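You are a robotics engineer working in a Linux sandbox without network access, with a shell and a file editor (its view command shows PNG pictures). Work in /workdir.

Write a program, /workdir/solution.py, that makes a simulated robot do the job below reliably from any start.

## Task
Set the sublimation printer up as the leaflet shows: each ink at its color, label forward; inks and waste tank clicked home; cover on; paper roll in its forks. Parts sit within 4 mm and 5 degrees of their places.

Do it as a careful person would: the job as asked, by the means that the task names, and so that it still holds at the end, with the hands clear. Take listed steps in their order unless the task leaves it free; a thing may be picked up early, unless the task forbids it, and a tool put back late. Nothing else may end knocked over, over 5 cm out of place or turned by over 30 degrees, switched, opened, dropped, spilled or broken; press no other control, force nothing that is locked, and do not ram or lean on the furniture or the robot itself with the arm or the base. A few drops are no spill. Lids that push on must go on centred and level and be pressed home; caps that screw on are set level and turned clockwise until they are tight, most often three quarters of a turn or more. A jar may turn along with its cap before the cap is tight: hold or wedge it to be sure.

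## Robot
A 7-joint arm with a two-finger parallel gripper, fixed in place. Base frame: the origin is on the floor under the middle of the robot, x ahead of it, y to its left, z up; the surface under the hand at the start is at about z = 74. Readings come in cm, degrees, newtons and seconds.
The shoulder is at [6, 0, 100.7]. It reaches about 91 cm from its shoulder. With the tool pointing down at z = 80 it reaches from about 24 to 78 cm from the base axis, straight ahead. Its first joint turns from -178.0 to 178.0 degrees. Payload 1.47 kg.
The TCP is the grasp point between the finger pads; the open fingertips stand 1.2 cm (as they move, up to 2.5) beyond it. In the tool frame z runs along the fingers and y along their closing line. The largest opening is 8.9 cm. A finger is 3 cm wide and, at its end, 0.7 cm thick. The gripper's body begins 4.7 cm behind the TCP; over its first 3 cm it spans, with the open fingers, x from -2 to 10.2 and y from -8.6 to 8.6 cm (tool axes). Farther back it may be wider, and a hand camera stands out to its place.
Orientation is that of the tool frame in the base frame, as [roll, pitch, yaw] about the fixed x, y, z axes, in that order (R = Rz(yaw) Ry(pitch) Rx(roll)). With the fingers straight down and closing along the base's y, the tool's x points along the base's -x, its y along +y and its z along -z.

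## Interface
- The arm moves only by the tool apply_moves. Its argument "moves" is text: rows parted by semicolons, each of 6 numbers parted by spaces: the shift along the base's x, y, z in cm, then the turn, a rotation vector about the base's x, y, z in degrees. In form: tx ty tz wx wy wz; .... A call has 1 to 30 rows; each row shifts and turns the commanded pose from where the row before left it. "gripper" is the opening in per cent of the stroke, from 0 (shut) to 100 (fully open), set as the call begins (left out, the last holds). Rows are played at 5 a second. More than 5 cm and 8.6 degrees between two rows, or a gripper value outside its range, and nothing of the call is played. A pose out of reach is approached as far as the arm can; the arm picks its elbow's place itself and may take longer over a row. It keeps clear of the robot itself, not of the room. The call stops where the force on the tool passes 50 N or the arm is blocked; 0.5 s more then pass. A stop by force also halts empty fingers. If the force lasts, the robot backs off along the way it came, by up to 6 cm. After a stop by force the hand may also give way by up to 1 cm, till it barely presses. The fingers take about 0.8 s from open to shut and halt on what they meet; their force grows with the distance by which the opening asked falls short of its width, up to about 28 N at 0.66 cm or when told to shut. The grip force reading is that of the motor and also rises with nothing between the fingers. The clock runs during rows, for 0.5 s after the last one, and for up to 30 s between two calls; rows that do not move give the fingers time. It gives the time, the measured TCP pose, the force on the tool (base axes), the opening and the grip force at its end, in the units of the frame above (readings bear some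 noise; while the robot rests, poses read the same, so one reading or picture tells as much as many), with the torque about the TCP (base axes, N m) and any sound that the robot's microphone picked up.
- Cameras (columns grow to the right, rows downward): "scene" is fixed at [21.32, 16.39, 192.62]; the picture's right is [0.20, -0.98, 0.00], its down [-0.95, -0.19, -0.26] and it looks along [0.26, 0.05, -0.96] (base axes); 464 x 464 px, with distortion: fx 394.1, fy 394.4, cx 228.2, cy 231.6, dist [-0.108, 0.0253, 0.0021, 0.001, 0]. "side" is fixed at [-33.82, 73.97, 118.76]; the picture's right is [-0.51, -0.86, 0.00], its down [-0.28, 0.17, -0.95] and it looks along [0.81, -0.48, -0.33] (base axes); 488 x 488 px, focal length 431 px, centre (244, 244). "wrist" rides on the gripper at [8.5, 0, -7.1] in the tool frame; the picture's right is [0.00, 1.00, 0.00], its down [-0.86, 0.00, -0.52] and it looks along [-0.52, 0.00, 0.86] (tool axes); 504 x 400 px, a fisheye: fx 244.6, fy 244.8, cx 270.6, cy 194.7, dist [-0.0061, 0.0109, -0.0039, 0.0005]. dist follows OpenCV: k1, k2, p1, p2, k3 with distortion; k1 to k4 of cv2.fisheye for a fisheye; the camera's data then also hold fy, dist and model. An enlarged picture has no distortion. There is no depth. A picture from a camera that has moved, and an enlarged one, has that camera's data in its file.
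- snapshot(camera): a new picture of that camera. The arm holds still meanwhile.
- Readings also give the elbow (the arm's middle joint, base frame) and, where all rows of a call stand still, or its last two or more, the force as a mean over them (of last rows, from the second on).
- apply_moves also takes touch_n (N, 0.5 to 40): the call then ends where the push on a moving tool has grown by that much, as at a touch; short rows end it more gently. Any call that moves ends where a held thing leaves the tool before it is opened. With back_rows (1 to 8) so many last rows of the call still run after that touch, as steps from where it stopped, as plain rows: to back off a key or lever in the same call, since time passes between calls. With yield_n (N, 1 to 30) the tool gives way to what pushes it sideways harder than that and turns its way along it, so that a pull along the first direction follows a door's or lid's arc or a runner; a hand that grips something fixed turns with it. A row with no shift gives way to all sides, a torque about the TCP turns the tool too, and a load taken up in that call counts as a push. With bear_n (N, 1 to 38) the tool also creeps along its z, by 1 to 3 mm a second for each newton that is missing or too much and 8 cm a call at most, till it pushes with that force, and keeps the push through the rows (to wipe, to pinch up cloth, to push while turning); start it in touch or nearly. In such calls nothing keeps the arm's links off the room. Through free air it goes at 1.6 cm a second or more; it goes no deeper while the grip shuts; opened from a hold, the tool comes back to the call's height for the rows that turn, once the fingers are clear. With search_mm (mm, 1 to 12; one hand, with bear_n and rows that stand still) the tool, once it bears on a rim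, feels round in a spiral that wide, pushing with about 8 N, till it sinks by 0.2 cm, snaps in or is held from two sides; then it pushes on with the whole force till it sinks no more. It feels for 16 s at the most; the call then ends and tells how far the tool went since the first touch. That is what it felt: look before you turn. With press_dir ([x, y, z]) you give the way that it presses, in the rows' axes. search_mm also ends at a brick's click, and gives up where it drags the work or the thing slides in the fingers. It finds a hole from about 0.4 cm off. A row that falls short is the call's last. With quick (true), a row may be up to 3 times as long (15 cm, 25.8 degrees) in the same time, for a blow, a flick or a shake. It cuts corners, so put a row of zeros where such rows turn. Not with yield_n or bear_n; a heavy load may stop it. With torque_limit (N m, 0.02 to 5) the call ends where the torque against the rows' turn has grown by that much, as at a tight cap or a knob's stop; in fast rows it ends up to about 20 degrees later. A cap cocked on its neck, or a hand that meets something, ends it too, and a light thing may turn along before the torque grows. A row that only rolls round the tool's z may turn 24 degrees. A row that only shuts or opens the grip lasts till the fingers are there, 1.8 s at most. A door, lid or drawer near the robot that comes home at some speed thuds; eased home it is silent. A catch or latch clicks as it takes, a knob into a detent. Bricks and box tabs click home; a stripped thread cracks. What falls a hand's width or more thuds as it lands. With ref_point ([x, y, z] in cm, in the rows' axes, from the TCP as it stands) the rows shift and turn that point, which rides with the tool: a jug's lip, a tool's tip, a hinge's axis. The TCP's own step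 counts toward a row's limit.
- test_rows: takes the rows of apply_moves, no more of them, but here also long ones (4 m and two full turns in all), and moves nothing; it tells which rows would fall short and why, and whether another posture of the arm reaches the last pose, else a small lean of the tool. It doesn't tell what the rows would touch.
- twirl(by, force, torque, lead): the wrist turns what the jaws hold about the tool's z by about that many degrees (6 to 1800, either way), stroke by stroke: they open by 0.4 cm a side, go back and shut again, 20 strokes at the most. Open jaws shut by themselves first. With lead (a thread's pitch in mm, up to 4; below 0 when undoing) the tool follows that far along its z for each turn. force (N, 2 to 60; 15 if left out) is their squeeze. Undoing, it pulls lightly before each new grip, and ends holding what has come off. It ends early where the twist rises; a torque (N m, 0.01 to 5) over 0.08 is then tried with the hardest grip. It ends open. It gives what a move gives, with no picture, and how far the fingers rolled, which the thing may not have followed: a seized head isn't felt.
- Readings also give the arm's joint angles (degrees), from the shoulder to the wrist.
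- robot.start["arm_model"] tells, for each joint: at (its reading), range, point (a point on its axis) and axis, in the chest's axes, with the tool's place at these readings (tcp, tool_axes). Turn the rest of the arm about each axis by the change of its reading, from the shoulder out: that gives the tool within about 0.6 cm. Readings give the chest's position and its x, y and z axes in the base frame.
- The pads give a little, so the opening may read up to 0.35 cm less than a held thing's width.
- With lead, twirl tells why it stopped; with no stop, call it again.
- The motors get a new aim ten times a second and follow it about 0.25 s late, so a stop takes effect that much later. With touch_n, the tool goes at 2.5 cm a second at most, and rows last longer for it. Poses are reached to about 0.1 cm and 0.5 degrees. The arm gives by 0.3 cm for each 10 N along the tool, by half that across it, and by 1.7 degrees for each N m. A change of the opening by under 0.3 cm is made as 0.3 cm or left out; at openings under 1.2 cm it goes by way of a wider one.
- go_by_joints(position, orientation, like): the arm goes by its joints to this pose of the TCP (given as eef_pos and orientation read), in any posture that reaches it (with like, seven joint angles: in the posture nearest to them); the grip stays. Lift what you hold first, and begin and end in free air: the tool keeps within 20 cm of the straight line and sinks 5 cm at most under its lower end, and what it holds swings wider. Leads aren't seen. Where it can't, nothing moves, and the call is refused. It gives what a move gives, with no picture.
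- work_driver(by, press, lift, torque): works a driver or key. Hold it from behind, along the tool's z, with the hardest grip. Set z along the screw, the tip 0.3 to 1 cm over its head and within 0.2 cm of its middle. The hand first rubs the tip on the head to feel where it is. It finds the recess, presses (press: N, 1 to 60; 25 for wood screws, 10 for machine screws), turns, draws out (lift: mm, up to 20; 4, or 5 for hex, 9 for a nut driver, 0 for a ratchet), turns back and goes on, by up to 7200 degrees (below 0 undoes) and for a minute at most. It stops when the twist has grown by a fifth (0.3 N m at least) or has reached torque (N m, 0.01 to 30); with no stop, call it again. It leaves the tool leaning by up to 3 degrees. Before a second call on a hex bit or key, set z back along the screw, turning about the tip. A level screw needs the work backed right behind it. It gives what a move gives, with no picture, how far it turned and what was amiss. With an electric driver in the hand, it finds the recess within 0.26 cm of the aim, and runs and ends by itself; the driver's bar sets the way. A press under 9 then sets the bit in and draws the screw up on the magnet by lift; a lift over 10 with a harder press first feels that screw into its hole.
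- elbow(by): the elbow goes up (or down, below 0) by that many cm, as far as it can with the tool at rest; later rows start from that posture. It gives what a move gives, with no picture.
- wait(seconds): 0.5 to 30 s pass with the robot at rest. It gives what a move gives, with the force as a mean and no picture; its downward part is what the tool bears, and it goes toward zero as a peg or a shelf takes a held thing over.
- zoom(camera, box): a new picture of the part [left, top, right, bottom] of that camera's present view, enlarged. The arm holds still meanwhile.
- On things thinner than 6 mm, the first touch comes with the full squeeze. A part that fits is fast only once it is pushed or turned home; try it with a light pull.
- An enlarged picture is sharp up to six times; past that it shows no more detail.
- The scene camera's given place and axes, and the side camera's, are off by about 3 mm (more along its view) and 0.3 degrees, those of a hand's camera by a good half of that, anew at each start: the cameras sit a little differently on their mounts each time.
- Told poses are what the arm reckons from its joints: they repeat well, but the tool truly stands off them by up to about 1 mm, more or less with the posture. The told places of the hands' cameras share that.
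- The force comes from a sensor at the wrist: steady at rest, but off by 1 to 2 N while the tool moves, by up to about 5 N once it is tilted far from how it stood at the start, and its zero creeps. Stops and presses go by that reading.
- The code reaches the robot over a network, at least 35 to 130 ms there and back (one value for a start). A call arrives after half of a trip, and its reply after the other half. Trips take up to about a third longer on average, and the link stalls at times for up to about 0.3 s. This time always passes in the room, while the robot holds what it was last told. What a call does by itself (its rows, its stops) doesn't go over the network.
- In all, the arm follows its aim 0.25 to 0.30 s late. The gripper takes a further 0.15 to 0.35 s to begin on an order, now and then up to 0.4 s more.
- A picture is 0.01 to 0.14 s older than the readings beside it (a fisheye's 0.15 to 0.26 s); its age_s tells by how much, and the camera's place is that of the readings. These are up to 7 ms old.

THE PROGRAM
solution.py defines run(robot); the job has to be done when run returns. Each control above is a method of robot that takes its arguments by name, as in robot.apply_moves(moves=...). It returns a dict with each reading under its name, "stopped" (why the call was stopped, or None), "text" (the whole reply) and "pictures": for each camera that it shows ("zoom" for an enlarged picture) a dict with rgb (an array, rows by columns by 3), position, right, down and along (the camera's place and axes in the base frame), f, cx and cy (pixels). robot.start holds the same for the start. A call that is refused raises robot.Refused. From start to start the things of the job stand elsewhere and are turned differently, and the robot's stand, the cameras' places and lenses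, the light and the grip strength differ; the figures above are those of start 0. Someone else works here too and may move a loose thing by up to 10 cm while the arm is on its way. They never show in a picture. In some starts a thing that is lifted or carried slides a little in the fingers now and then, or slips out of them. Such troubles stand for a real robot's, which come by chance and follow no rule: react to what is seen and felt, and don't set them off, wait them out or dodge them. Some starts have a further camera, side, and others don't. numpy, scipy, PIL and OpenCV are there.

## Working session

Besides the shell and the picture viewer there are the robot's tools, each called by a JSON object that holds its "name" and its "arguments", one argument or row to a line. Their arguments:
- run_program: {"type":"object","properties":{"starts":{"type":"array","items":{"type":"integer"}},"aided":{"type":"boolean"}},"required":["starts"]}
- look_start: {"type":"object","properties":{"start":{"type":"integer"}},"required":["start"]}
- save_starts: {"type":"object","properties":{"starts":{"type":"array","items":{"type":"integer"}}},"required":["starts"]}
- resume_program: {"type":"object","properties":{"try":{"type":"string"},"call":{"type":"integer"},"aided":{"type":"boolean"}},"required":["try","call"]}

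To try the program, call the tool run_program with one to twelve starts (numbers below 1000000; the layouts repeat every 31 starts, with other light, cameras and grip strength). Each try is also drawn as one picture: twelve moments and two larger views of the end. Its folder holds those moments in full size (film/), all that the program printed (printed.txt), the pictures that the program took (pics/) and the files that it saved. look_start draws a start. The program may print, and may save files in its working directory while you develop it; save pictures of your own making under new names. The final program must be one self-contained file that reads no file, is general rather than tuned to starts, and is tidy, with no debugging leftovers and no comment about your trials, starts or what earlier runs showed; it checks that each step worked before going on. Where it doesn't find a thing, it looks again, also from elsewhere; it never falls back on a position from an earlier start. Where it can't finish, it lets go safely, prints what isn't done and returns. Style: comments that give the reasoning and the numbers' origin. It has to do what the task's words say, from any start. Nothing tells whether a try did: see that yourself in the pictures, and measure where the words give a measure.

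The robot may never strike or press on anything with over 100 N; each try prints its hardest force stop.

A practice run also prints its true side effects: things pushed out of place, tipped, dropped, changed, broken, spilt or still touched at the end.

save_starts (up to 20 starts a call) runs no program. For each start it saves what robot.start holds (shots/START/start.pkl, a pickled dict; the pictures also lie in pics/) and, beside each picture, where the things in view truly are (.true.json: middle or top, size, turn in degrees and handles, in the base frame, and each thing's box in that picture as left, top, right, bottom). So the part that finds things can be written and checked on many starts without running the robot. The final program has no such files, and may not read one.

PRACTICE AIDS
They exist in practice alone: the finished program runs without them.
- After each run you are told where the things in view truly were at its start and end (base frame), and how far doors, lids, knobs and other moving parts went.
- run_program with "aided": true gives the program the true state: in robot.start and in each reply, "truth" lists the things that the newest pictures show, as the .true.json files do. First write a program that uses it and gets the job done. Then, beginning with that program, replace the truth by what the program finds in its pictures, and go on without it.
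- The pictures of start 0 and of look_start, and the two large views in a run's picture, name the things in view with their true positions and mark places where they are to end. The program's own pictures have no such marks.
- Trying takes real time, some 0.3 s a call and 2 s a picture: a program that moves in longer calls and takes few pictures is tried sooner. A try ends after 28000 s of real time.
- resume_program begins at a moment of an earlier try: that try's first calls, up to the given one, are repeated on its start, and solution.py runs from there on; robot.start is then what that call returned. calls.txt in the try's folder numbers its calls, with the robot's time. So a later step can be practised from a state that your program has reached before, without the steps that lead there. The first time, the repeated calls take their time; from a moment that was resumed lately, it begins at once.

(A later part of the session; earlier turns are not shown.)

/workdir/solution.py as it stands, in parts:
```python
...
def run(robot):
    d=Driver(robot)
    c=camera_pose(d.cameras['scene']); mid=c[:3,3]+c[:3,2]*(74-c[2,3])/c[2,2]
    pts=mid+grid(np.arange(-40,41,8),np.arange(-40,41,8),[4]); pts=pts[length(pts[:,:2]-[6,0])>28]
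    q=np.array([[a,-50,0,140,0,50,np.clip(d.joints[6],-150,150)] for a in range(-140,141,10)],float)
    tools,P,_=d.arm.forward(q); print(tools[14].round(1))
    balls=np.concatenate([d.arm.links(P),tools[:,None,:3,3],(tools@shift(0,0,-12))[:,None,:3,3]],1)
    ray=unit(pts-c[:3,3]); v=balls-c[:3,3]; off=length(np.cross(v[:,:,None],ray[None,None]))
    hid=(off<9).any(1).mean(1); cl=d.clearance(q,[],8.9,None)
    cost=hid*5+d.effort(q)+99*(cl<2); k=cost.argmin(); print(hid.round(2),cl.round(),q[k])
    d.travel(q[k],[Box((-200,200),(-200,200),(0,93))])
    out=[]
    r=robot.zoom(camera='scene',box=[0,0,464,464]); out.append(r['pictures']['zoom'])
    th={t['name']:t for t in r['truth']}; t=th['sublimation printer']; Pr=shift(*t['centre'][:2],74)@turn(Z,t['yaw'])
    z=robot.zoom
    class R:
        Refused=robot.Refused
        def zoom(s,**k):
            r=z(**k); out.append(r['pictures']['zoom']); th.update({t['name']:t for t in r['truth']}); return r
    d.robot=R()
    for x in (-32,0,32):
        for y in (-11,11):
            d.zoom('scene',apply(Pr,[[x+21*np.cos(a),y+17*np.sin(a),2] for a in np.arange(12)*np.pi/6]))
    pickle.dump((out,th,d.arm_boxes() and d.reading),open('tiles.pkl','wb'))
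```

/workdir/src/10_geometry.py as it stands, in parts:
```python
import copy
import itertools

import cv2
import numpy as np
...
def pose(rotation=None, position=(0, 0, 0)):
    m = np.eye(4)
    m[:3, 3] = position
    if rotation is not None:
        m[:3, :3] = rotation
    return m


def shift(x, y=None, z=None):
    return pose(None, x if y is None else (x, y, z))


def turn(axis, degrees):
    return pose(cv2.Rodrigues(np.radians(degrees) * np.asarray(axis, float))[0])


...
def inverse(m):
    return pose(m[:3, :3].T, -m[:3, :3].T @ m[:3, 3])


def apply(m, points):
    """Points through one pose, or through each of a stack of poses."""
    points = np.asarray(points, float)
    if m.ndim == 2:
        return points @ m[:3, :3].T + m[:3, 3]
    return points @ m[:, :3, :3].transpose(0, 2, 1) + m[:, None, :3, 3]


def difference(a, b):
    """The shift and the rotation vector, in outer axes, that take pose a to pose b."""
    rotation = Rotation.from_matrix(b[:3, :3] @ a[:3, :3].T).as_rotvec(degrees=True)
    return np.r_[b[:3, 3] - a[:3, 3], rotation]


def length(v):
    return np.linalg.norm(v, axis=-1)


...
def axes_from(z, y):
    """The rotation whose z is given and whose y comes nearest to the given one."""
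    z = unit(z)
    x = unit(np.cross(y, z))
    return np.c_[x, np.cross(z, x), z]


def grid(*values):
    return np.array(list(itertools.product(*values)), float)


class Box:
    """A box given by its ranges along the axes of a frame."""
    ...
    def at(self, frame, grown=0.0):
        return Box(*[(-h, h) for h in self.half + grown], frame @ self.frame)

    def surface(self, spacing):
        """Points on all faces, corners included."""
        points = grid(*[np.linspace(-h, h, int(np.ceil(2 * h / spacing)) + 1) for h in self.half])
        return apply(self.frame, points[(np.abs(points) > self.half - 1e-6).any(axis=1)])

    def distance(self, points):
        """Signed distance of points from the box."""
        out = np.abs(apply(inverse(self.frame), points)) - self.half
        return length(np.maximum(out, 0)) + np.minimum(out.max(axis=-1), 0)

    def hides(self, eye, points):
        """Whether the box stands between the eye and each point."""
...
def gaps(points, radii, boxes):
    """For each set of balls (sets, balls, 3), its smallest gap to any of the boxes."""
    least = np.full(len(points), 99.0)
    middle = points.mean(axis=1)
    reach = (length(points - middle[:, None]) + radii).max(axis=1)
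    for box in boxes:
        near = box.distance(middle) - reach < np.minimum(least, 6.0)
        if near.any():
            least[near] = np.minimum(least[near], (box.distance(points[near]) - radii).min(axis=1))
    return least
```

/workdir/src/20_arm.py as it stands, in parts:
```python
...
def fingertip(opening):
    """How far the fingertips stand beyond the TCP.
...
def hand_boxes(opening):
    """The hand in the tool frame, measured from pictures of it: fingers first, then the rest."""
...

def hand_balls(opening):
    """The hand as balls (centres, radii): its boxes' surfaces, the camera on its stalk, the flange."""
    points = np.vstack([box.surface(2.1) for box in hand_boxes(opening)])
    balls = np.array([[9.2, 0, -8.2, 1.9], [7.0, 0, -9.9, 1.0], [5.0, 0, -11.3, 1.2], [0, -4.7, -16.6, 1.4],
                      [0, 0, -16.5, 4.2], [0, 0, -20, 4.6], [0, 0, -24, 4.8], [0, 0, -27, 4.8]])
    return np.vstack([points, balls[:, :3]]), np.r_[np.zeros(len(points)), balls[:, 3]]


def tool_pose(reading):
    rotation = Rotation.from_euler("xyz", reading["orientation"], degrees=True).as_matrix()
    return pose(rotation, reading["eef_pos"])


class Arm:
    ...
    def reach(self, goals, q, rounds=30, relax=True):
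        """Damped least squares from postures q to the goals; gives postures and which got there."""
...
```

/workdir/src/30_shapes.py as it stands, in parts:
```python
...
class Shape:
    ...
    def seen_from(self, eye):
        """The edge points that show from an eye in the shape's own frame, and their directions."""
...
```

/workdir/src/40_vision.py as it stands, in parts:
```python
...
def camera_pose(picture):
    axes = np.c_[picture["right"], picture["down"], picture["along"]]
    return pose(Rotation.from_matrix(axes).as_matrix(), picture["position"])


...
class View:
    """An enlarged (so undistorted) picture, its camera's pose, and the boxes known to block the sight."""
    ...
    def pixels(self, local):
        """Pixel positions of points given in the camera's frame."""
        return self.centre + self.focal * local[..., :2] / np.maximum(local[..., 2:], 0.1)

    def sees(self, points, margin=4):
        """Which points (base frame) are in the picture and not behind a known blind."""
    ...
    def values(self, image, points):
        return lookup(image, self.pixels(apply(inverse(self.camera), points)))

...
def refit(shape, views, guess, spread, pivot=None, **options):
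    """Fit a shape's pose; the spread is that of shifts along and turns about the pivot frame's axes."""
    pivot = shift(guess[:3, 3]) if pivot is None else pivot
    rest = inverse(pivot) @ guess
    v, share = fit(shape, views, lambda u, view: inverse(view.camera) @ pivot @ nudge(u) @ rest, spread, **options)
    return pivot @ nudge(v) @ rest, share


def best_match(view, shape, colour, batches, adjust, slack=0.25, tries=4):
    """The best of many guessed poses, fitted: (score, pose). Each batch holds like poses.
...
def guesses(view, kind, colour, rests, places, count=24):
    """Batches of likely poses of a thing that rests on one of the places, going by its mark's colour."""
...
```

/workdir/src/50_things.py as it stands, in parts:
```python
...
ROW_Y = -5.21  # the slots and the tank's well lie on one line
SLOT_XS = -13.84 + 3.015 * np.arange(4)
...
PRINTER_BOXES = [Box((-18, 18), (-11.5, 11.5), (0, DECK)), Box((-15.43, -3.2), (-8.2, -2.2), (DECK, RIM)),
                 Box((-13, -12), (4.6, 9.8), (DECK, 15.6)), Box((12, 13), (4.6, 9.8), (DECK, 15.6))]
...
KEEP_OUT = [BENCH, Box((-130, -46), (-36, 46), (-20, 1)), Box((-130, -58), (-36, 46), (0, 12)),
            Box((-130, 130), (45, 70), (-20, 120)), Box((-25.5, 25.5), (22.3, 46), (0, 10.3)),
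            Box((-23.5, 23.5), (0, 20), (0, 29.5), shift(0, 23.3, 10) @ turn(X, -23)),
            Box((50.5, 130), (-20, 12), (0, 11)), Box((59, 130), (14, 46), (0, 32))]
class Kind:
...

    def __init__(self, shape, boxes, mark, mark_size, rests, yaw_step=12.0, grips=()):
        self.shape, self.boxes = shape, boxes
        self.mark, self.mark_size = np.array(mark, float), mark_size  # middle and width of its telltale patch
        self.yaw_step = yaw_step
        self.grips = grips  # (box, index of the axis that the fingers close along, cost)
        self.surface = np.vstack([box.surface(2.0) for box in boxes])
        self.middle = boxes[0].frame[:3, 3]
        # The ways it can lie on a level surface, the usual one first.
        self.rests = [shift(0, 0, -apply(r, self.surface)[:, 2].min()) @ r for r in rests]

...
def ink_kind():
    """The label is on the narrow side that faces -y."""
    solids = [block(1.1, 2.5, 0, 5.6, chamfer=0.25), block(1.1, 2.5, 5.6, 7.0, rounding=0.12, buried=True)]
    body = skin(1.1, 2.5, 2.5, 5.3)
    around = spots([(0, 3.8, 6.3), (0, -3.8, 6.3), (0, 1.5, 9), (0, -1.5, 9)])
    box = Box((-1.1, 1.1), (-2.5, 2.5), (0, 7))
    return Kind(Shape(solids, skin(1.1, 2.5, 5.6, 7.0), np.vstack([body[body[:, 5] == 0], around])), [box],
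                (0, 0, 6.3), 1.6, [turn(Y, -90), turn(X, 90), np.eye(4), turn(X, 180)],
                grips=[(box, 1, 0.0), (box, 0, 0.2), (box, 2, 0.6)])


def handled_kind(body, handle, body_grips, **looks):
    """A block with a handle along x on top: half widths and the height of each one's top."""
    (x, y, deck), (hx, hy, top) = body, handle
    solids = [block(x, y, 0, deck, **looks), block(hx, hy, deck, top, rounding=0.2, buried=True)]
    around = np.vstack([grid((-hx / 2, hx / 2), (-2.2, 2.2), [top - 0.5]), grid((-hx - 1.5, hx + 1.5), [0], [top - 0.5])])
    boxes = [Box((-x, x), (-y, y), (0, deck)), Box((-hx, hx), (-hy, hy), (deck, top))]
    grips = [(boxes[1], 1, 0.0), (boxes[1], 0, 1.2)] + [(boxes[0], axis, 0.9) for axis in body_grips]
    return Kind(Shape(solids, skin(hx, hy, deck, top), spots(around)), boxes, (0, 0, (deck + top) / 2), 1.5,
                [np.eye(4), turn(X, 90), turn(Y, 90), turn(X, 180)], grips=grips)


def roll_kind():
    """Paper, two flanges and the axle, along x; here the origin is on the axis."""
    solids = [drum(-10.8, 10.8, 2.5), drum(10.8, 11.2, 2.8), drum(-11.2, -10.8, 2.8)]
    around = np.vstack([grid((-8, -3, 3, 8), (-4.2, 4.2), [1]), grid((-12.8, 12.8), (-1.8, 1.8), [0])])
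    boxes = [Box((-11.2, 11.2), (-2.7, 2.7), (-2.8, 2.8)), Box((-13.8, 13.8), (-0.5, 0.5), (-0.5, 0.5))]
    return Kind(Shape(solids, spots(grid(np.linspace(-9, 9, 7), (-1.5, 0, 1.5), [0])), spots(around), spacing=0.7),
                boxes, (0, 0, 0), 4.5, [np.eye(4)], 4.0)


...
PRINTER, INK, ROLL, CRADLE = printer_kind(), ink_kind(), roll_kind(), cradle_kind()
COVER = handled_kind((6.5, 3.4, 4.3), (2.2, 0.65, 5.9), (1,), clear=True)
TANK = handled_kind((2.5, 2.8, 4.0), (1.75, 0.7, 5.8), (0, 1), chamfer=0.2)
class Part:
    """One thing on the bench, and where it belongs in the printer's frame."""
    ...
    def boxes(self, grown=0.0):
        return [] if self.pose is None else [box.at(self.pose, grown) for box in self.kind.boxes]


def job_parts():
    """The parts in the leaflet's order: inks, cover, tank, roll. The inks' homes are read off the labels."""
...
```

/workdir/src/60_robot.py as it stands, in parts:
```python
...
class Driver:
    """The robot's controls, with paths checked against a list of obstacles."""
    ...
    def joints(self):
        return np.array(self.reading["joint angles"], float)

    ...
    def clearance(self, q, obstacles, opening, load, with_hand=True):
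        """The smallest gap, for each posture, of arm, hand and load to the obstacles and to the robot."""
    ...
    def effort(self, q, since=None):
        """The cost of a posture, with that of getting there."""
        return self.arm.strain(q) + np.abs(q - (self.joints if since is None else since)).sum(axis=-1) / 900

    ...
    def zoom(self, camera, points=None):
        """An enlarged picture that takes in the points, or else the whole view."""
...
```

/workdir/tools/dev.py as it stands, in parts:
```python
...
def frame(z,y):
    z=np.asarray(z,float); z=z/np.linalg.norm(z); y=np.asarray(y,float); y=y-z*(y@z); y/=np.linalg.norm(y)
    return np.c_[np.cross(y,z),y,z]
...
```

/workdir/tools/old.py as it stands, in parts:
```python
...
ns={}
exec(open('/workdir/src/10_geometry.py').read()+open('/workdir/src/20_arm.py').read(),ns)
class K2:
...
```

View /tmp/a.png

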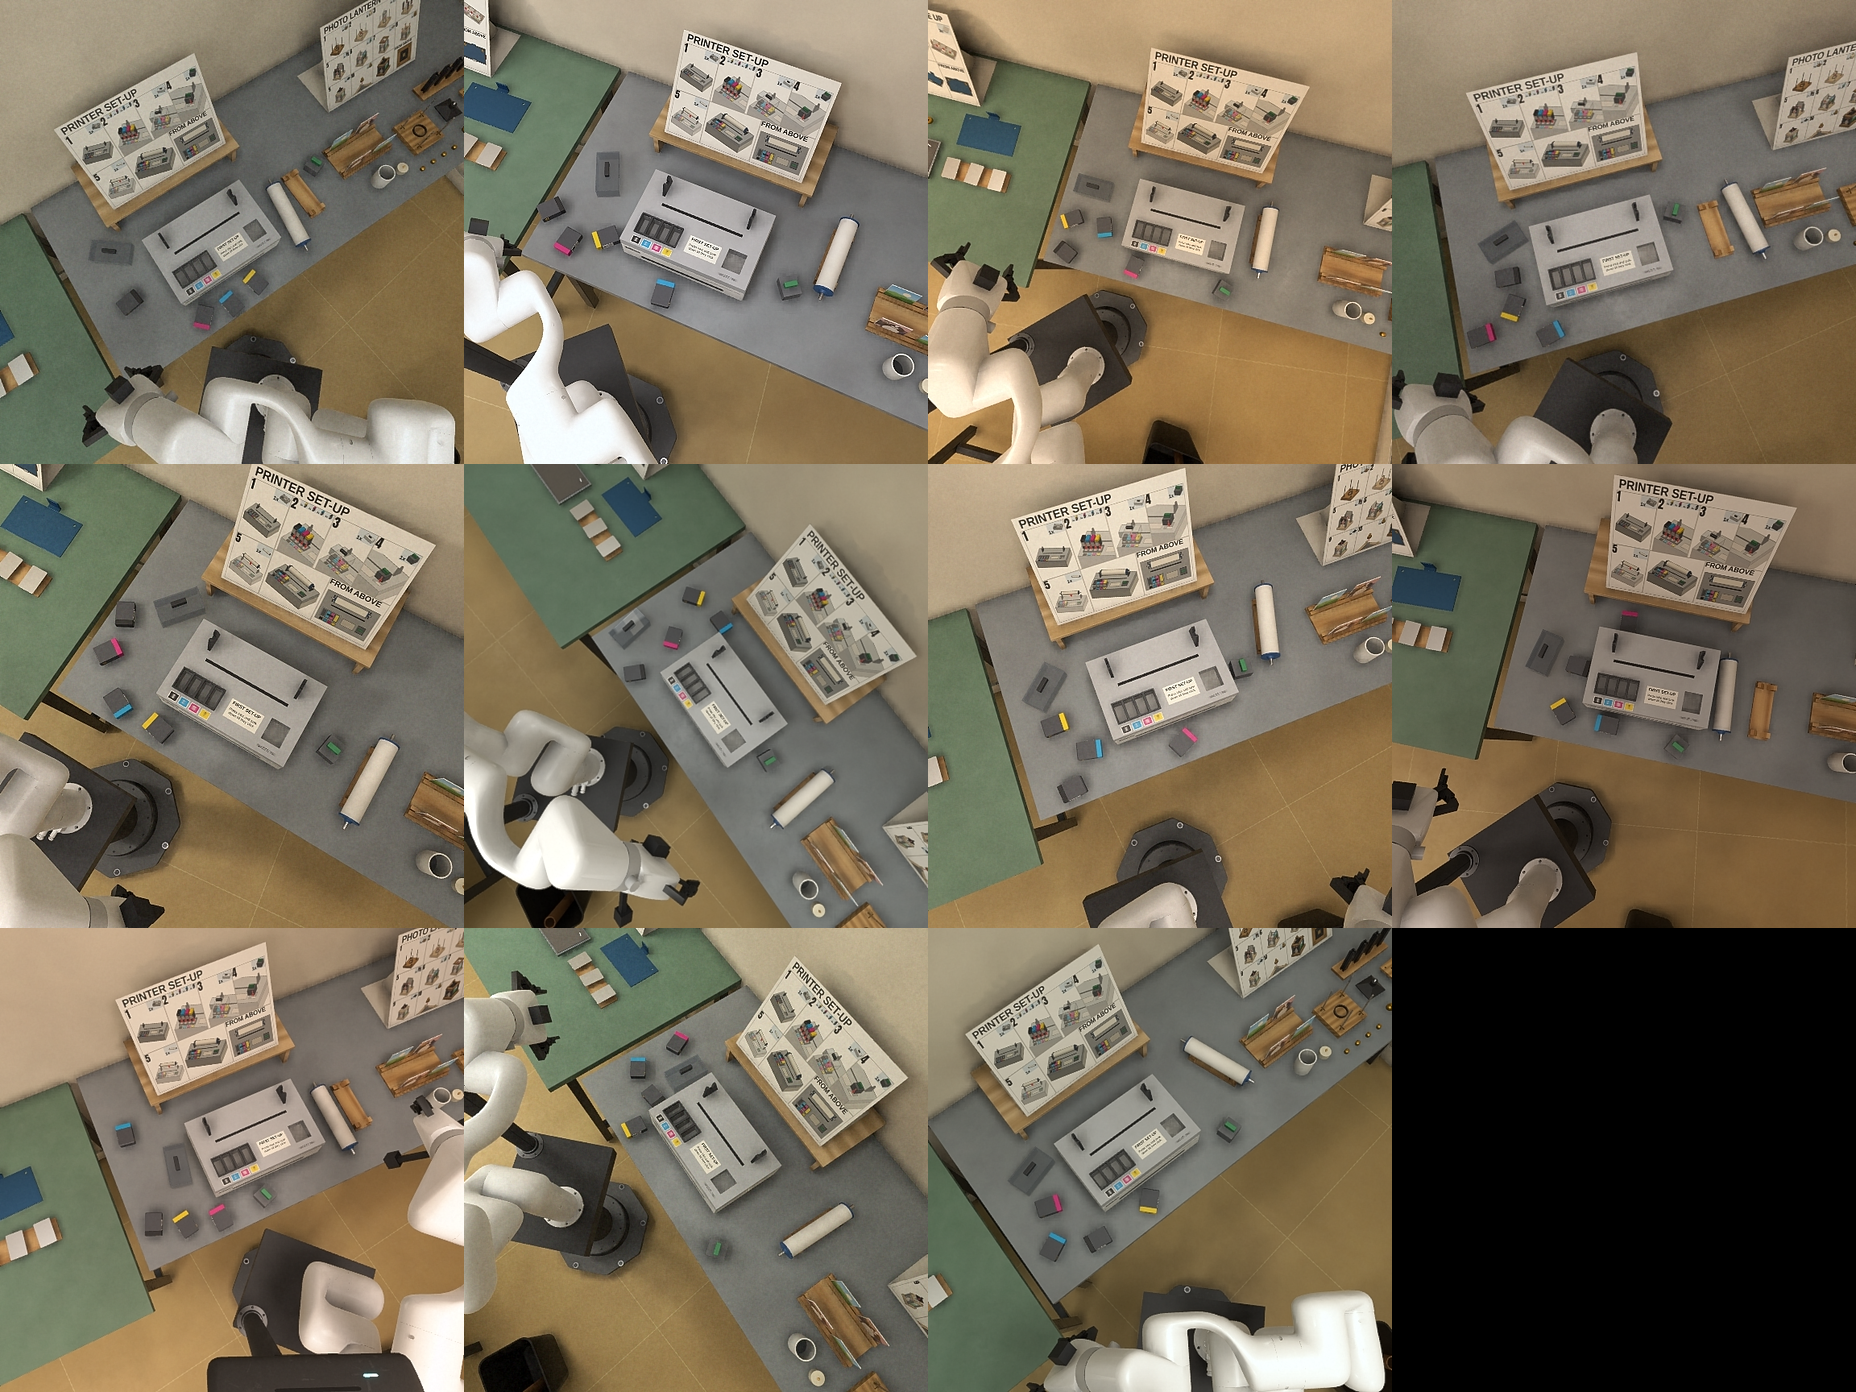

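View /workdir/start0/pics/000_side.png

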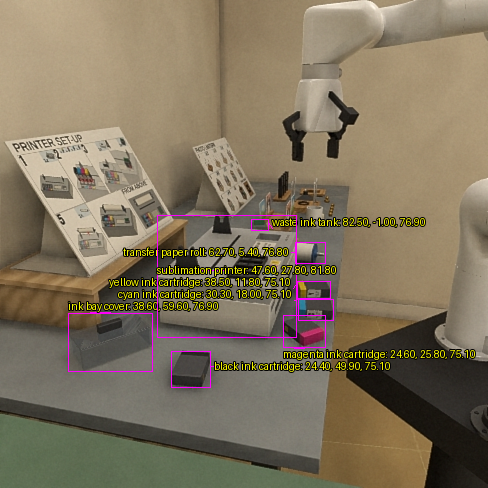

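```bash
cd /workdir; cat runs/010_start0/pics/002_zoom.json | head -c 700; echo; cat > tools/lib.py <<'EOF'
import glob, json, pickle, time, sys, os
for _f in sorted(glob.glob('/workdir/src/[1-9]*.py')):
    exec(compile(open(_f).read(), _f, 'exec'))
def load_pic(path):
    j=json.load(open(path[:-4]+'.json')); j=j.get('camera',j)
    j['rgb']=cv2.imread(path)[...,::-1].copy(); return j
def truth(s):
    th={}
    for f in glob.glob(f'/workdir/shots/{s%31}/pics/*.true.json'):
        for t in json.load(open(f))['things']: th[t['name']]=t
    return th
def true_printer(s):
    t=truth(s)['sublimation printer']; return shift(*t['centre'][:2],74)@turn(Z,t['yaw'])
def save(f,im): cv2.imwrite(f,np.clip(im,0,255).astype(np.uint8)[...,::-1])
def mont(ims,n):
    h=max(i.shape[0] for i in ims); w=max(i.shape[1] for i in ims)
    M=np.zeros((h*((len(ims)+n-1)//n),w*n,3),np.uint8)
    for k,i in enumerate(ims): M[(k//n)*h:(k//n)*h+i.shape[0],(k%n)*w:(k%n)*w+i.shape[1]]=i if i.ndim==3 else i[...,None]
    return M
def draw(view,items,im=None,text=''):
    im=np.clip(view.rgb,0,255).astype(np.uint8).copy() if im is None else im
    for shape,P,col in items:
        pts,_=shape.seen_from(apply(inverse(P),view.eye)); pts=apply(P,pts); pts=pts[view.sees(pts)]
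        for u in view.pixels(apply(inverse(view.camera),pts)): cv2.circle(im,(int((u[0]-.5)*8),int((u[1]-.5)*8)),8,col,-1,cv2.LINE_AA,3)
    if text: cv2.putText(im,text,(4,16),0,.5,(255,255,0),1,cv2.LINE_AA)
    return im
EOF
cat > /tmp/t1.py <<'EOF'
exec(open('/workdir/tools/lib.py').read())
ims=[]
for s in (0,2,3,4,5,6,7,8,10,11,12):
    p=load_pic(glob.glob(f'/workdir/runs/010_start{s}/pics/*zoom.png')[0])
    v=View(p,camera_pose(p))
    t0=time.time()
    places=grid(np.arange(-30,100,0.7),np.arange(-90,90,0.7),[74.]); r=length(places[:,:2]-[6,0]); places=places[(r>25)&(r<85)]
    b=guesses(v,PRINTER,'black',PRINTER.rests,places)
    t1=time.time()
    sc,P=best_match(v,PRINTER.shape,'black',b,lambda g:refit(PRINTER.shape,[v],g,[1,1,.05,.05,.05,3],reaches=(1.2,.8,.5,.3)),0.6)
    print(s,len(b),round(t1-t0,1),round(time.time()-t1,1),round(sc,2),None if P is None else difference(true_printer(s),P).round(2))
EOF
python /tmp/t1.py
```

```text
{"position": [21.32, 16.39, 192.62], "right": [0.195, -0.9808, 0.0], "down": [-0.946, -0.1881, -0.2642], "along": [0.2591, 0.0515, -0.9645], "f": 365.1, "cx": 228.5, "cy": 233.0, "age_s": 0.081}
0 24 0.7 0.3 0.85 [-0.04 -0.86 -0.02 -0.    0.    0.05]Traceback (most recent call last):
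  File "/tmp/t1.py", line 11, in <module>
    print(s,len(b),round(t1-t0,1),round(time.time()-t1,1),round(sc,2),None if P is None else difference(true_printer(s),P).round(2))
                                                                                                        ~~~~~~~~~~~~^^^
  File "<string>", line 13, in true_printer
KeyError: 'sublimation printer'
```

```bash
cd /workdir; cat > /tmp/t0.py <<'EOF'
exec(open('/workdir/tools/lib.py').read())
names=['sublimation printer','black ink cartridge','cyan ink cartridge','magenta ink cartridge','yellow ink cartridge','ink bay cover','waste ink tank','transfer paper roll']
for s in range(31):
    th=truth(s); m=[n for n in names if n not in th]
    if m: print(s,m)
EOF
python /tmp/t0.py
sed -i "s/t=truth(s)\['sublimation printer'\]; return/t=truth(s).get('sublimation printer',dict(centre=[0,0],yaw=0)); return/" tools/lib.py; python /tmp/t1.py
```

```text
2 ['sublimation printer']
12 ['sublimation printer']
13 ['sublimation printer']
15 ['sublimation printer']
26 ['sublimation printer']
0 24 0.7 0.3 0.85 [-0.04 -0.86 -0.02 -0.    0.    0.05]
2 24 0.7 0.3 0.9 [ 5.360e+01 -2.393e+01 -2.000e-02 -0.000e+00 -1.000e-02 -8.974e+01]
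3 24 0.7 0.3 0.85 [-0.35 -0.26 -0.04 -0.01  0.   -0.46]
4 24 0.7 0.3 0.94 [-0.1  -0.03 -0.05  0.    0.01  0.08]
5 24 0.7 0.3 0.86 [-0.44 -0.19  0.01 -0.   -0.    0.04]
6 24 0.7 0.3 0.91 [ 0.27  1.07  0.01 -0.   -0.    0.3 ]
7 24 0.7 0.3 0.83 [ 0.05 -0.04 -0.04 -0.01 -0.01  0.14]
8 24 0.5 0.3 0.89 [-0.45  0.54 -0.02  0.    0.01 -0.13]
10 24 0.7 0.3 0.96 [ 0.31  0.79  0.02  0.   -0.    0.02]
11 24 0.7 0.3 0.86 [-0.11 -0.07 -0.02  0.   -0.   -0.24]
12 24 0.6 0.3 0.88 [ 47.34  27.14  -0.05  -0.    -0.   -44.94]
```

```bash
cd /workdir; cat runs/010_start9/calls.txt | cut -c1-300; cat > /tmp/t2.py <<'EOF'
exec(open('/workdir/tools/lib.py').read())
ims=[]
for r in (6,7,8,9):
    for k,p in enumerate(pickle.load(open(f'/workdir/runs/00{r}_start1/shots.pkl','rb'))):
        im=cv2.resize(p['rgb'],(200,200),interpolation=cv2.INTER_AREA); cv2.putText(im,f"{r}.{k} {p['tag']}",(2,12),0,.4,(255,255,0)); ims.append(im)
print(len(ims)); save('/tmp/a.png',mont(ims,9))
print(pickle.load(open('/workdir/shots/9/start.pkl','rb'))['joint angles'])
EOF
python /tmp/t2.py
```

```text
1 1.2 s go_by_joints
63
[-54.4, -29.8, -1.3, 120.5, -0.6, 89.3, 124.5]
```

View /tmp/a.png

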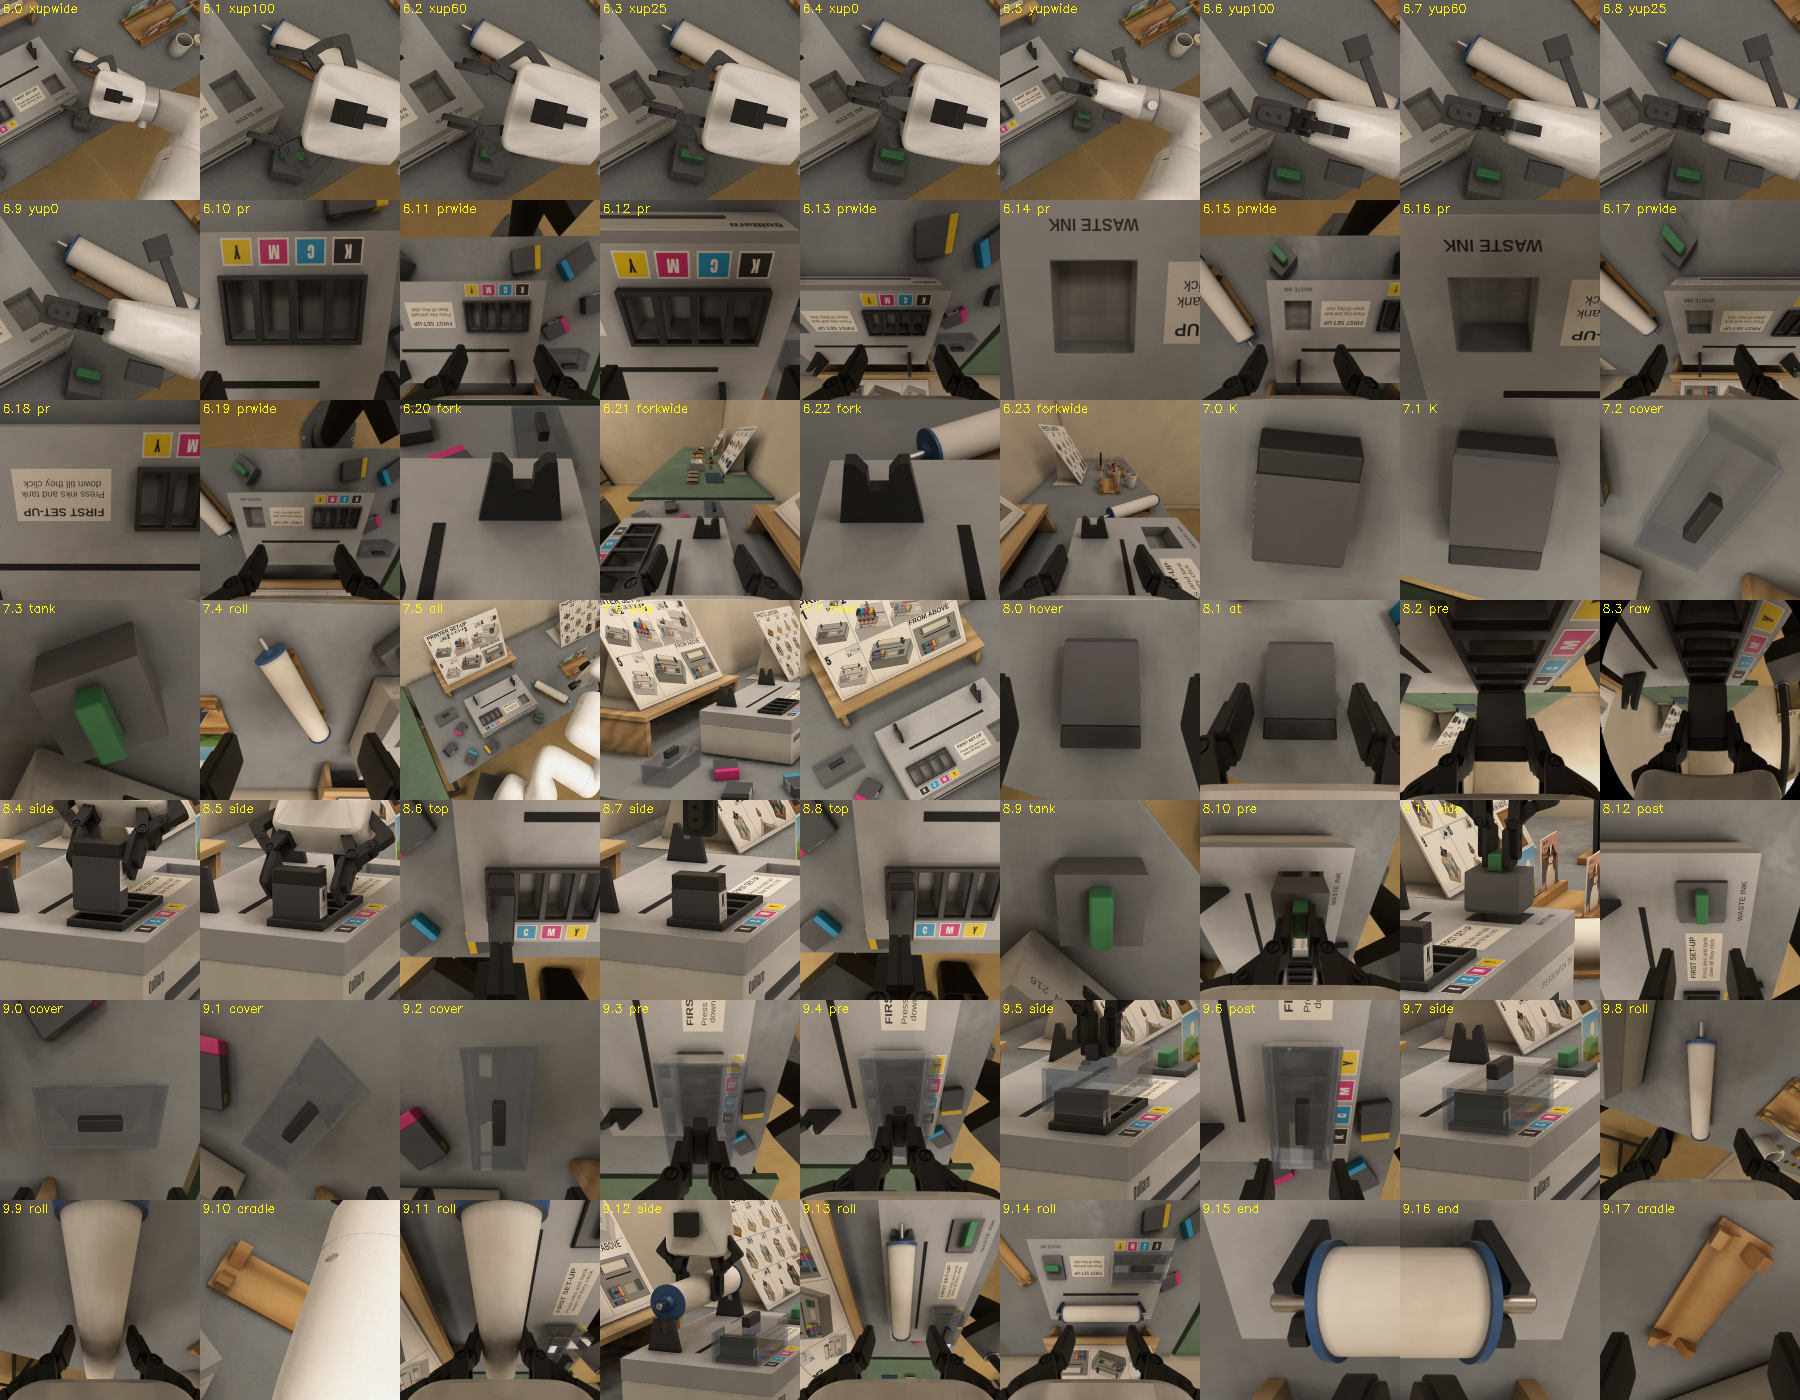

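```bash
cd /workdir; cat > /tmp/t2.py <<'EOF'
exec(open('/workdir/tools/lib.py').read())
S=pickle.load(open('/workdir/runs/008_start1/shots.pkl','rb'))
g=lambda im:(255*(im/255.)**0.55).astype(np.uint8)
save('/tmp/a.png',mont([S[2]['rgb'],g(S[2]['rgb']),g(S[1]['rgb']),S[4]['rgb'],S[5]['rgb'],S[11]['rgb']],3))
EOF
python /tmp/t2.py
```

```text
(no output)
```

View /tmp/a.png

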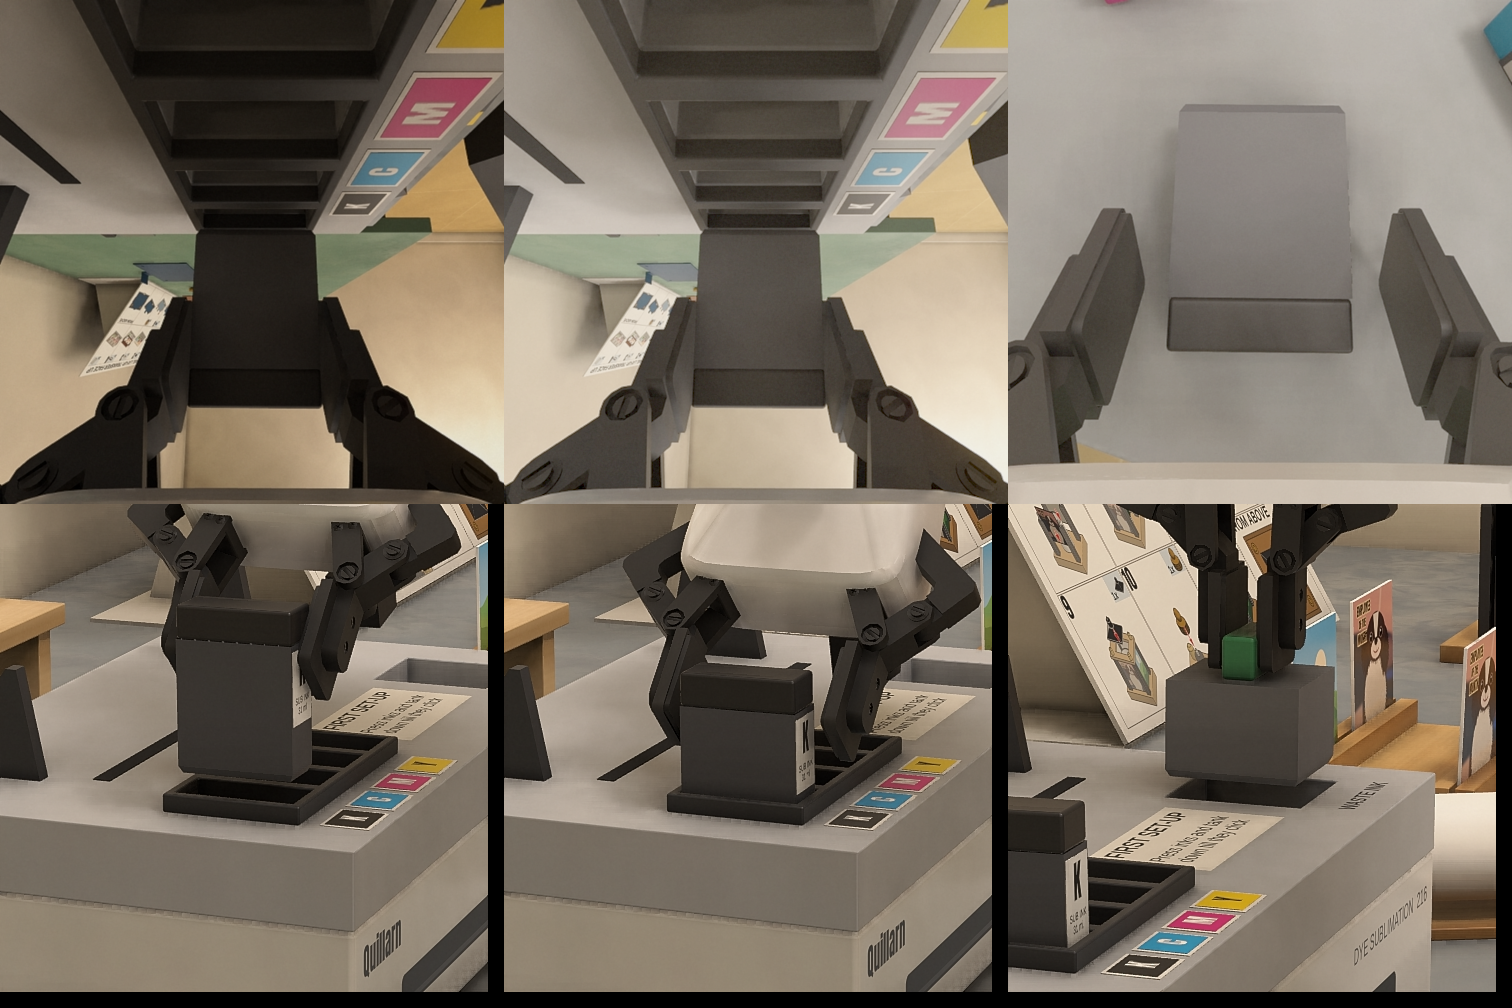

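```bash
cd /workdir; python - <<'EOF'
import re
def sub(f,a,b):
    s=open(f).read(); assert s.count(a)==1,(f,a,s.count(a)); open(f,'w').write(s.replace(a,b))
sub('src/10_geometry.py','import copy\nimport itertools','import copy\nimport functools\nimport itertools\nfrom types import SimpleNamespace')
sub('src/10_geometry.py','''    least = np.full(len(points), 99.0)
    middle''','''    least = np.full(len(points), 99.0)
    if not len(points):
        return least
    middle''')
sub('src/20_arm.py','''def hand_balls(opening):''','''def hand_balls(opening, spacing=2.1):''')
sub('src/20_arm.py','box.surface(2.1) for','box.surface(spacing) for')
sub('src/20_arm.py','''def tool_pose(reading):''','''def hand_gaps(tools, openings, obstacles, needed):
    """The hand's gap to the obstacles at each tool pose; once it is under needed it isn't refined."""
    least = np.full(len(tools), 99.0)
    for spacing, count in ((99, 32), (99, None), (2.1, None)):  # the fingers' corners, all corners, all over
        for opening in openings:
            centres, radii = hand_balls(opening, spacing)
            left = least >= needed
            least[left] = np.minimum(least[left], gaps(apply(tools[left], centres[:count]), radii[:count], obstacles))
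    return least


def tool_pose(reading):''')
f='src/50_things.py'
sub(f,'''    def __init__(self, shape, boxes, mark, mark_size, rests, yaw_step=12.0, grips=()):
        self.shape, self.boxes = shape, boxes''','''    def __init__(self, shape, boxes, mark, mark_size, rests, yaw_step=12.0, grips=(), landmarks=(), spins=(0,)):
        self.shape, self.boxes = shape, boxes''')
sub(f,'''        self.surface = np.vstack([box.surface(2.0) for box in boxes])
''','''        self.landmarks = np.array(landmarks, float)  # what tells how it sits in the hand
        self.spins = [turn(X, angle) for angle in spins]  # turns that change nothing of a round thing
        self.surface = np.vstack([box.surface(2.0) for box in boxes])
        self.top = self.surface[:, 2].max()
''')
sub(f,'''grips=[(box, 1, 0.0), (box, 0, 0.2), (box, 2, 0.6)])''','''grips=[(box, 1, 0.0), (box, 0, 0.2), (box, 2, 0.6)], landmarks=grid((-1.1, 1.1), (-2.5, 2.5), [0.3]))''')
sub(f,'''turn(X, 180)], grips=grips)''','''turn(X, 180)], grips=grips,
                landmarks=grid((-x, x), (-y, y), [deck]))''')
sub(f,'''                boxes, (0, 0, 0), 4.5, [np.eye(4)], 4.0)''','''                boxes, (0, 0, 0), 4.5, [np.eye(4)], 4.0, grips=[(Box((-3, 3), (-2.5, 2.5), (-0.9, 0.9)), 1, 0.0)],
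                landmarks=grid((-10.8, 10.8), (-1.0, 1.0), [2.6]), spins=(0, 15, -15, 30, -30, 45, -45))''')
EOF
cat > src/70_plans.py <<'EOF'
# ----------------------------------------------------------------------------
# Choosing how to take a thing and how to set it down.
# ----------------------------------------------------------------------------

SPARE_OPENING = 1.6  # on the way down the fingers stand this much wider than what they take
RELEASE_OPENING = 0.8
STEEPEST = 68.0  # leaning more, the wrist would scrape the bench


def lean(tools):
    """By how many degrees the tool leans from pointing straight down."""
    return np.degrees(np.arccos(np.clip(-tools[..., 2, 2], -1, 1)))


@functools.cache
def all_grasps(kind):
    """Every way to hold a thing: the tool's pose in the thing's frame, the width, a cost, and a
    family number that is shared by grasps which differ only in where the pads sit."""
    found, family = [], 0
    for box, axis, base_cost in kind.grips:
        width = 2 * box.half[axis]
        u, v = np.delete(np.eye(3), axis, axis=0)
        pad = grid(np.linspace(-1.3, 1.3, 7), [0], fingertip(width) - np.linspace(0.15, 2.85, 10))  # 9 cm2
        offsets = np.array([shift(offset) for offset in grid(np.arange(-3.5, 3.6, 0.5), [0], np.arange(-5, 2.1, 0.25))])
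        others = [other for other in kind.boxes if other.distance(box.frame[:3, 3]) > 0]
        centres, radii = hand_balls(width)
        palm = centres[:, 2] < -4
        for sign, angle in itertools.product((1, -1), np.radians(np.arange(0, 360, 15))):
            tools = box.frame @ pose(axes_from(np.cos(angle) * u + np.sin(angle) * v, sign * np.eye(3)[axis])) @ offsets
            points = apply(tools, pad)
            touching = box.distance(points) <= 0
            area = 9 * touching.mean(axis=1)
            contact = (points * touching[..., None]).sum(axis=1) / np.maximum(touching.sum(axis=1), 1)[:, None]
            # Much pad on the thing, near its centre of mass, keeps it from turning in the fingers.
            cost = base_cost + 2.5 / np.maximum(area, 0.1) + 0.12 * length(contact - kind.middle)
            good = area >= 2.2
            if kind is ROLL:  # the pads must reach well past its widest line
                good &= points[..., 2].min(axis=1) < -0.7
                others = []
            good[good] = hand_gaps(tools[good], [width], others, 0.3) >= 0.3
            good[good] = gaps(apply(tools[good], centres[palm]), radii[palm], kind.boxes) >= 0.8
            family += 1
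            found += [(tool, width, c, family) for tool, c in zip(tools[good], cost[good])]
    return tuple(map(np.array, zip(*found)))


class Planner:
    """Finds grasps and postures. A goal is a pose for the thing, with the heights above it at which
    it may be let go, the height at which it starts to meet something, and a cost."""

    def __init__(self, driver):
        self.driver = driver

    def unseen(self, kind, grasp, width):
        """0 if the hand's camera sees two of the held thing's landmarks, up to 1 if it sees none."""
        camera = grasp @ self.driver.mount
        local = apply(inverse(camera), kind.landmarks)
        seen = np.abs(local[:, :2]).max(axis=1) < 0.97 * local[:, 2]  # the picture ends 45 degrees out
        for body in kind.shape.solids + [box.at(grasp) for box in hand_boxes(width)]:
            seen &= ~body.hides(camera[:3, 3], kind.landmarks)
        return max(0.0, 1 - seen.sum() / 2)

    def stations(self, tools, widths, loads, obstacles, least_rises):
        """For each tool pose, the postures straight above it from which it can be reached, as lists
        of (posture, strain at the pose itself). They are high enough to travel from."""
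        arm = self.driver.arm
        found = [[] for _ in tools]
        index, q = arm.postures(tools)
        if not len(q):
            return found
        raised = tools.copy()
        for k in np.unique(index):
            options = np.array([shift(0, 0, least_rises[k] + extra) @ tools[k] for extra in (0, 2, 4, 7, 10)])
            room = np.minimum(hand_gaps(options, [widths[k]], obstacles, 2.3), gaps(apply(options, loads[k]), 0.0, obstacles))
            raised[k] = options[np.argmax(np.minimum(room, 2.3))]
        above, good = arm.reach(raised[index], q, 12, False)
        good &= np.abs(above - q).max(axis=1) < 40
        for posture in (q, above):
            good[good] = self.driver.clearance(posture[good], obstacles, 5.0, None, with_hand=False) > 1.0
        for k, posture, strain in zip(index[good], above[good], arm.strain(q[good])):
            found[k].append((posture, strain))
        return found

    def endings(self, kind, grasps, goals, obstacles, start=None):
        """The ways to bring a thing held by one of the grasps to one of the goals, a few for each family."""
        tools, widths, costs, families = grasps
        ways = []
        for goal in goals:
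            left = np.flatnonzero(lean(goal.pose @ tools) < STEEPEST)
            for number, drop in enumerate(goal.drops):
                ends = shift(0, 0, drop) @ goal.pose @ tools[left]
                room = np.zeros(len(left))
                for width in np.unique(widths[left]):
                    same = widths[left] == width
                    room[same] = hand_gaps(ends[same], [width, width + RELEASE_OPENING], obstacles, goal.margin)
                cost = costs[left] + goal.cost + 0.4 * number + (lean(ends) / 60) ** 2 + 0.08 / np.clip(room, 0.1, 1)
                cost[room < goal.margin] = np.inf
                for family in np.unique(families[left][np.isfinite(cost)]):
                    k = np.where(families[left] == family, cost, np.inf).argmin()
                    ways.append(SimpleNamespace(index=left[k], grasp=tools[left[k]], width=widths[left[k]], goal=goal,
                                                drop=drop, end=ends[k], cost=cost[k]))
        return sorted(ways, key=lambda way: way.cost)

    def finish(self, kind, ways, obstacles):
        """Those of the ways that the arm can end, each with its postures above the goal."""
        loads = [apply(inverse(way.grasp), kind.surface) for way in ways]
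        rises = [way.goal.entry - way.drop + 2.5 for way in ways]
        ends = np.array([way.end for way in ways]).reshape(-1, 4, 4)
        for way, postures in zip(ways, self.stations(ends, [way.width for way in ways], loads, obstacles, rises)):
            way.postures = postures
        return [way for way in ways if way.postures]

    def placings(self, kind, grasp, width, goals, obstacles):
        """Plans to set down what is held, the best first."""
        held = (grasp[None], np.array([width]), np.zeros(1), np.zeros(1))
        plans = [SimpleNamespace(**{**vars(way), "above": q, "cost": way.cost + strain + self.driver.effort(q)})
                 for way in self.finish(kind, self.endings(kind, held, goals, obstacles), obstacles)
                 for q, strain in way.postures]
        return sorted(plans, key=lambda plan: plan.cost)

    def pickings(self, kind, where, goals, obstacles):
        """Plans to take a thing from where it is so that it can be set down at a goal, the best first."""
        tools, widths, costs, families = all_grasps(kind)
        rows = []
        for number, spin in enumerate(kind.spins):
            starts = where @ spin @ tools
            for width in np.unique(widths):
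                left = np.flatnonzero((widths == width) & (lean(starts) < STEEPEST))
                # 0.25 cm over the bench covers the errors of sight and arm; sideways more is worth having.
                room = hand_gaps(starts[left], [width, width + SPARE_OPENING], obstacles, 0.25)
                left, room = left[room >= 0.25], room[room >= 0.25]
                cost = costs[left] + (lean(starts[left]) / 60) ** 2 + 0.04 / np.minimum(room, 1)
                rows.append((tools[left], widths[left], cost, families[left] + 1000 * number, starts[left]))
        tools, widths, costs, families, starts = map(np.concatenate, zip(*rows))
        keep = np.zeros(len(tools), bool)
        for family in np.unique(families):
            members = np.flatnonzero(families == family)
            members = members[np.argsort(costs[members])][:max(4, 120 // len(goals))]
            keep[members] = len(self.driver.arm.postures(starts[members[:1]])[0]) > 0
        tools, widths, costs, families, starts = (values[keep] for values in (tools, widths, costs, families, starts))
        ways = self.finish(kind, self.endings(kind, (tools, widths, costs, families), goals, obstacles)[:150], obstacles)
        used = sorted({way.index for way in ways})
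        loads = [apply(inverse(tools[k]), kind.surface) for k in used]
        hovers = dict(zip(used, self.stations(starts[used], widths[used] + SPARE_OPENING, loads, obstacles, [7.0] * len(used))))
        unseen = {k: self.unseen(kind, tools[k], widths[k]) for k in used}
        plans = []
        for way in ways:
            for (hover, first), (above, last) in itertools.product(hovers[way.index], way.postures):
                cost = way.cost + 0.7 * unseen[way.index] + first + last + self.driver.effort(hover) + self.driver.effort(above, hover)
                plans.append(SimpleNamespace(**{**vars(way), "start": starts[way.index], "hover": hover, "above": above, "cost": cost}))
        return sorted(plans, key=lambda plan: plan.cost)


def make_goal(where, entry=0.0, drops=(0.0,), margin=0.2, cost=0.0):
    return SimpleNamespace(pose=where, entry=entry, drops=drops, margin=margin, cost=cost)


def home_goals(part, printer):
    """The part's home in each of the turns that look the same; an ink has only one, for its label."""
    flips = (0,) if part.kind is INK else (0, 180)
    return [make_goal(printer @ part.home @ turn(Z, flip) @ spin, part.entry, part.drops, 0.45)
            for flip in flips for spin in part.kind.spins]
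EOF
cat >> tools/lib.py <<'EOF'
PRINTERS={2:(53.6,-23.93,-90),12:(47.34,27.14,-45)}
NAMES={'black ink':'black ink cartridge','cyan ink':'cyan ink cartridge','magenta ink':'magenta ink cartridge','yellow ink':'yellow ink cartridge','cover':'ink bay cover','waste tank':'waste ink tank','paper roll':'transfer paper roll','cradle':'roll cradle'}
def true_pose(name,t):
    c=np.array(t['centre'])
    if 'ink'==name[-3:]: return shift(c)@turn(Z,t['yaw'])@turn(Y,-90)@shift(0,0,-3.5)
    if name=='paper roll': return shift(c)@turn(Z,t['yaw'])
    if name=='cradle': return shift(c[0],c[1],74)@turn(Z,t['yaw']+90)
    return shift(c[0],c[1],74)@turn(Z,t['yaw'])
class FakeRobot:
    class Refused(Exception): pass
    def __init__(s,n): s.start=pickle.load(open(f'/workdir/shots/{n}/start.pkl','rb'))
EOF
cat > /tmp/t3.py <<'EOF'
exec(open('/workdir/tools/lib.py').read())
for k in (INK,COVER,TANK,ROLL):
    t=time.time(); print(len(all_grasps(k)[0]),round(time.time()-t,1))
for s in map(int,sys.argv[1:]):
    th=truth(s)
    if 'sublimation printer' not in th: continue
    P=true_printer(s); d=Driver(FakeRobot(s)); pl=Planner(d)
    parts=job_parts(); cr=Part('cradle',CRADLE,'wood')
    for i in range(4): parts[i].home=shift(SLOT_XS[i],ROW_Y,7.6)
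    for p in parts+[cr]: p.pose=true_pose(p.name,th[NAMES[p.name]]) if NAMES[p.name] in th else None
    out=[]
    for p in parts:
        obs=[b.at(P) for b in PRINTER_BOXES+KEEP_OUT]+[b for o in parts+[cr] if o is not p for b in o.boxes()]
        t=time.time(); plans=pl.pickings(p.kind,p.pose,home_goals(p,P),obs)
        if plans:
            a=plans[0]; out.append(f"{p.name[:3]} {a.cost:.1f} w{a.width:.1f} {lean(a.start):.0f}/{lean(a.end):.0f} d{a.drop} u{pl.unseen(p.kind,a.grasp,a.width):.0f} {time.time()-t:.0f}s")
        else: out.append(f"{p.name[:3]} NONE")
        p.pose=P@p.home
    print(s,' | '.join(out),flush=True)
EOF
python /tmp/t3.py 0 1 3
```

```text
26296 3.8
7428 3.9
18666 5.4
1682 0.9
0 bla NONE | cya NONE | mag 3.4 w5.0 60/30 d1.9 u0 1s | yel NONE | cov 1.8 w1.3 0/0 d0.0 u0 2s | was 3.9 w5.0 30/30 d1.4 u0 1s | pap 1.3 w5.0 15/15 d0.0 u0 4s
1 bla 2.9 w5.0 45/45 d1.9 u0 2s | cya NONE | mag 3.0 w5.0 45/45 d1.9 u0 1s | yel 3.2 w5.0 45/45 d1.9 u0 1s | cov 1.7 w1.3 0/0 d0.0 u0 4s | was 1.4 w1.4 0/0 d0.8 u0 6s | pap 1.2 w5.0 15/15 d0.0 u0 6s
3 bla NONE | cya NONE | mag NONE | yel NONE | cov 1.6 w1.3 0/0 d0.0 u0 4s | was 2.0 w1.4 0/0 d0.8 u0 2s | pap 1.1 w5.0 21/15 d0.0 u0 7s
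```

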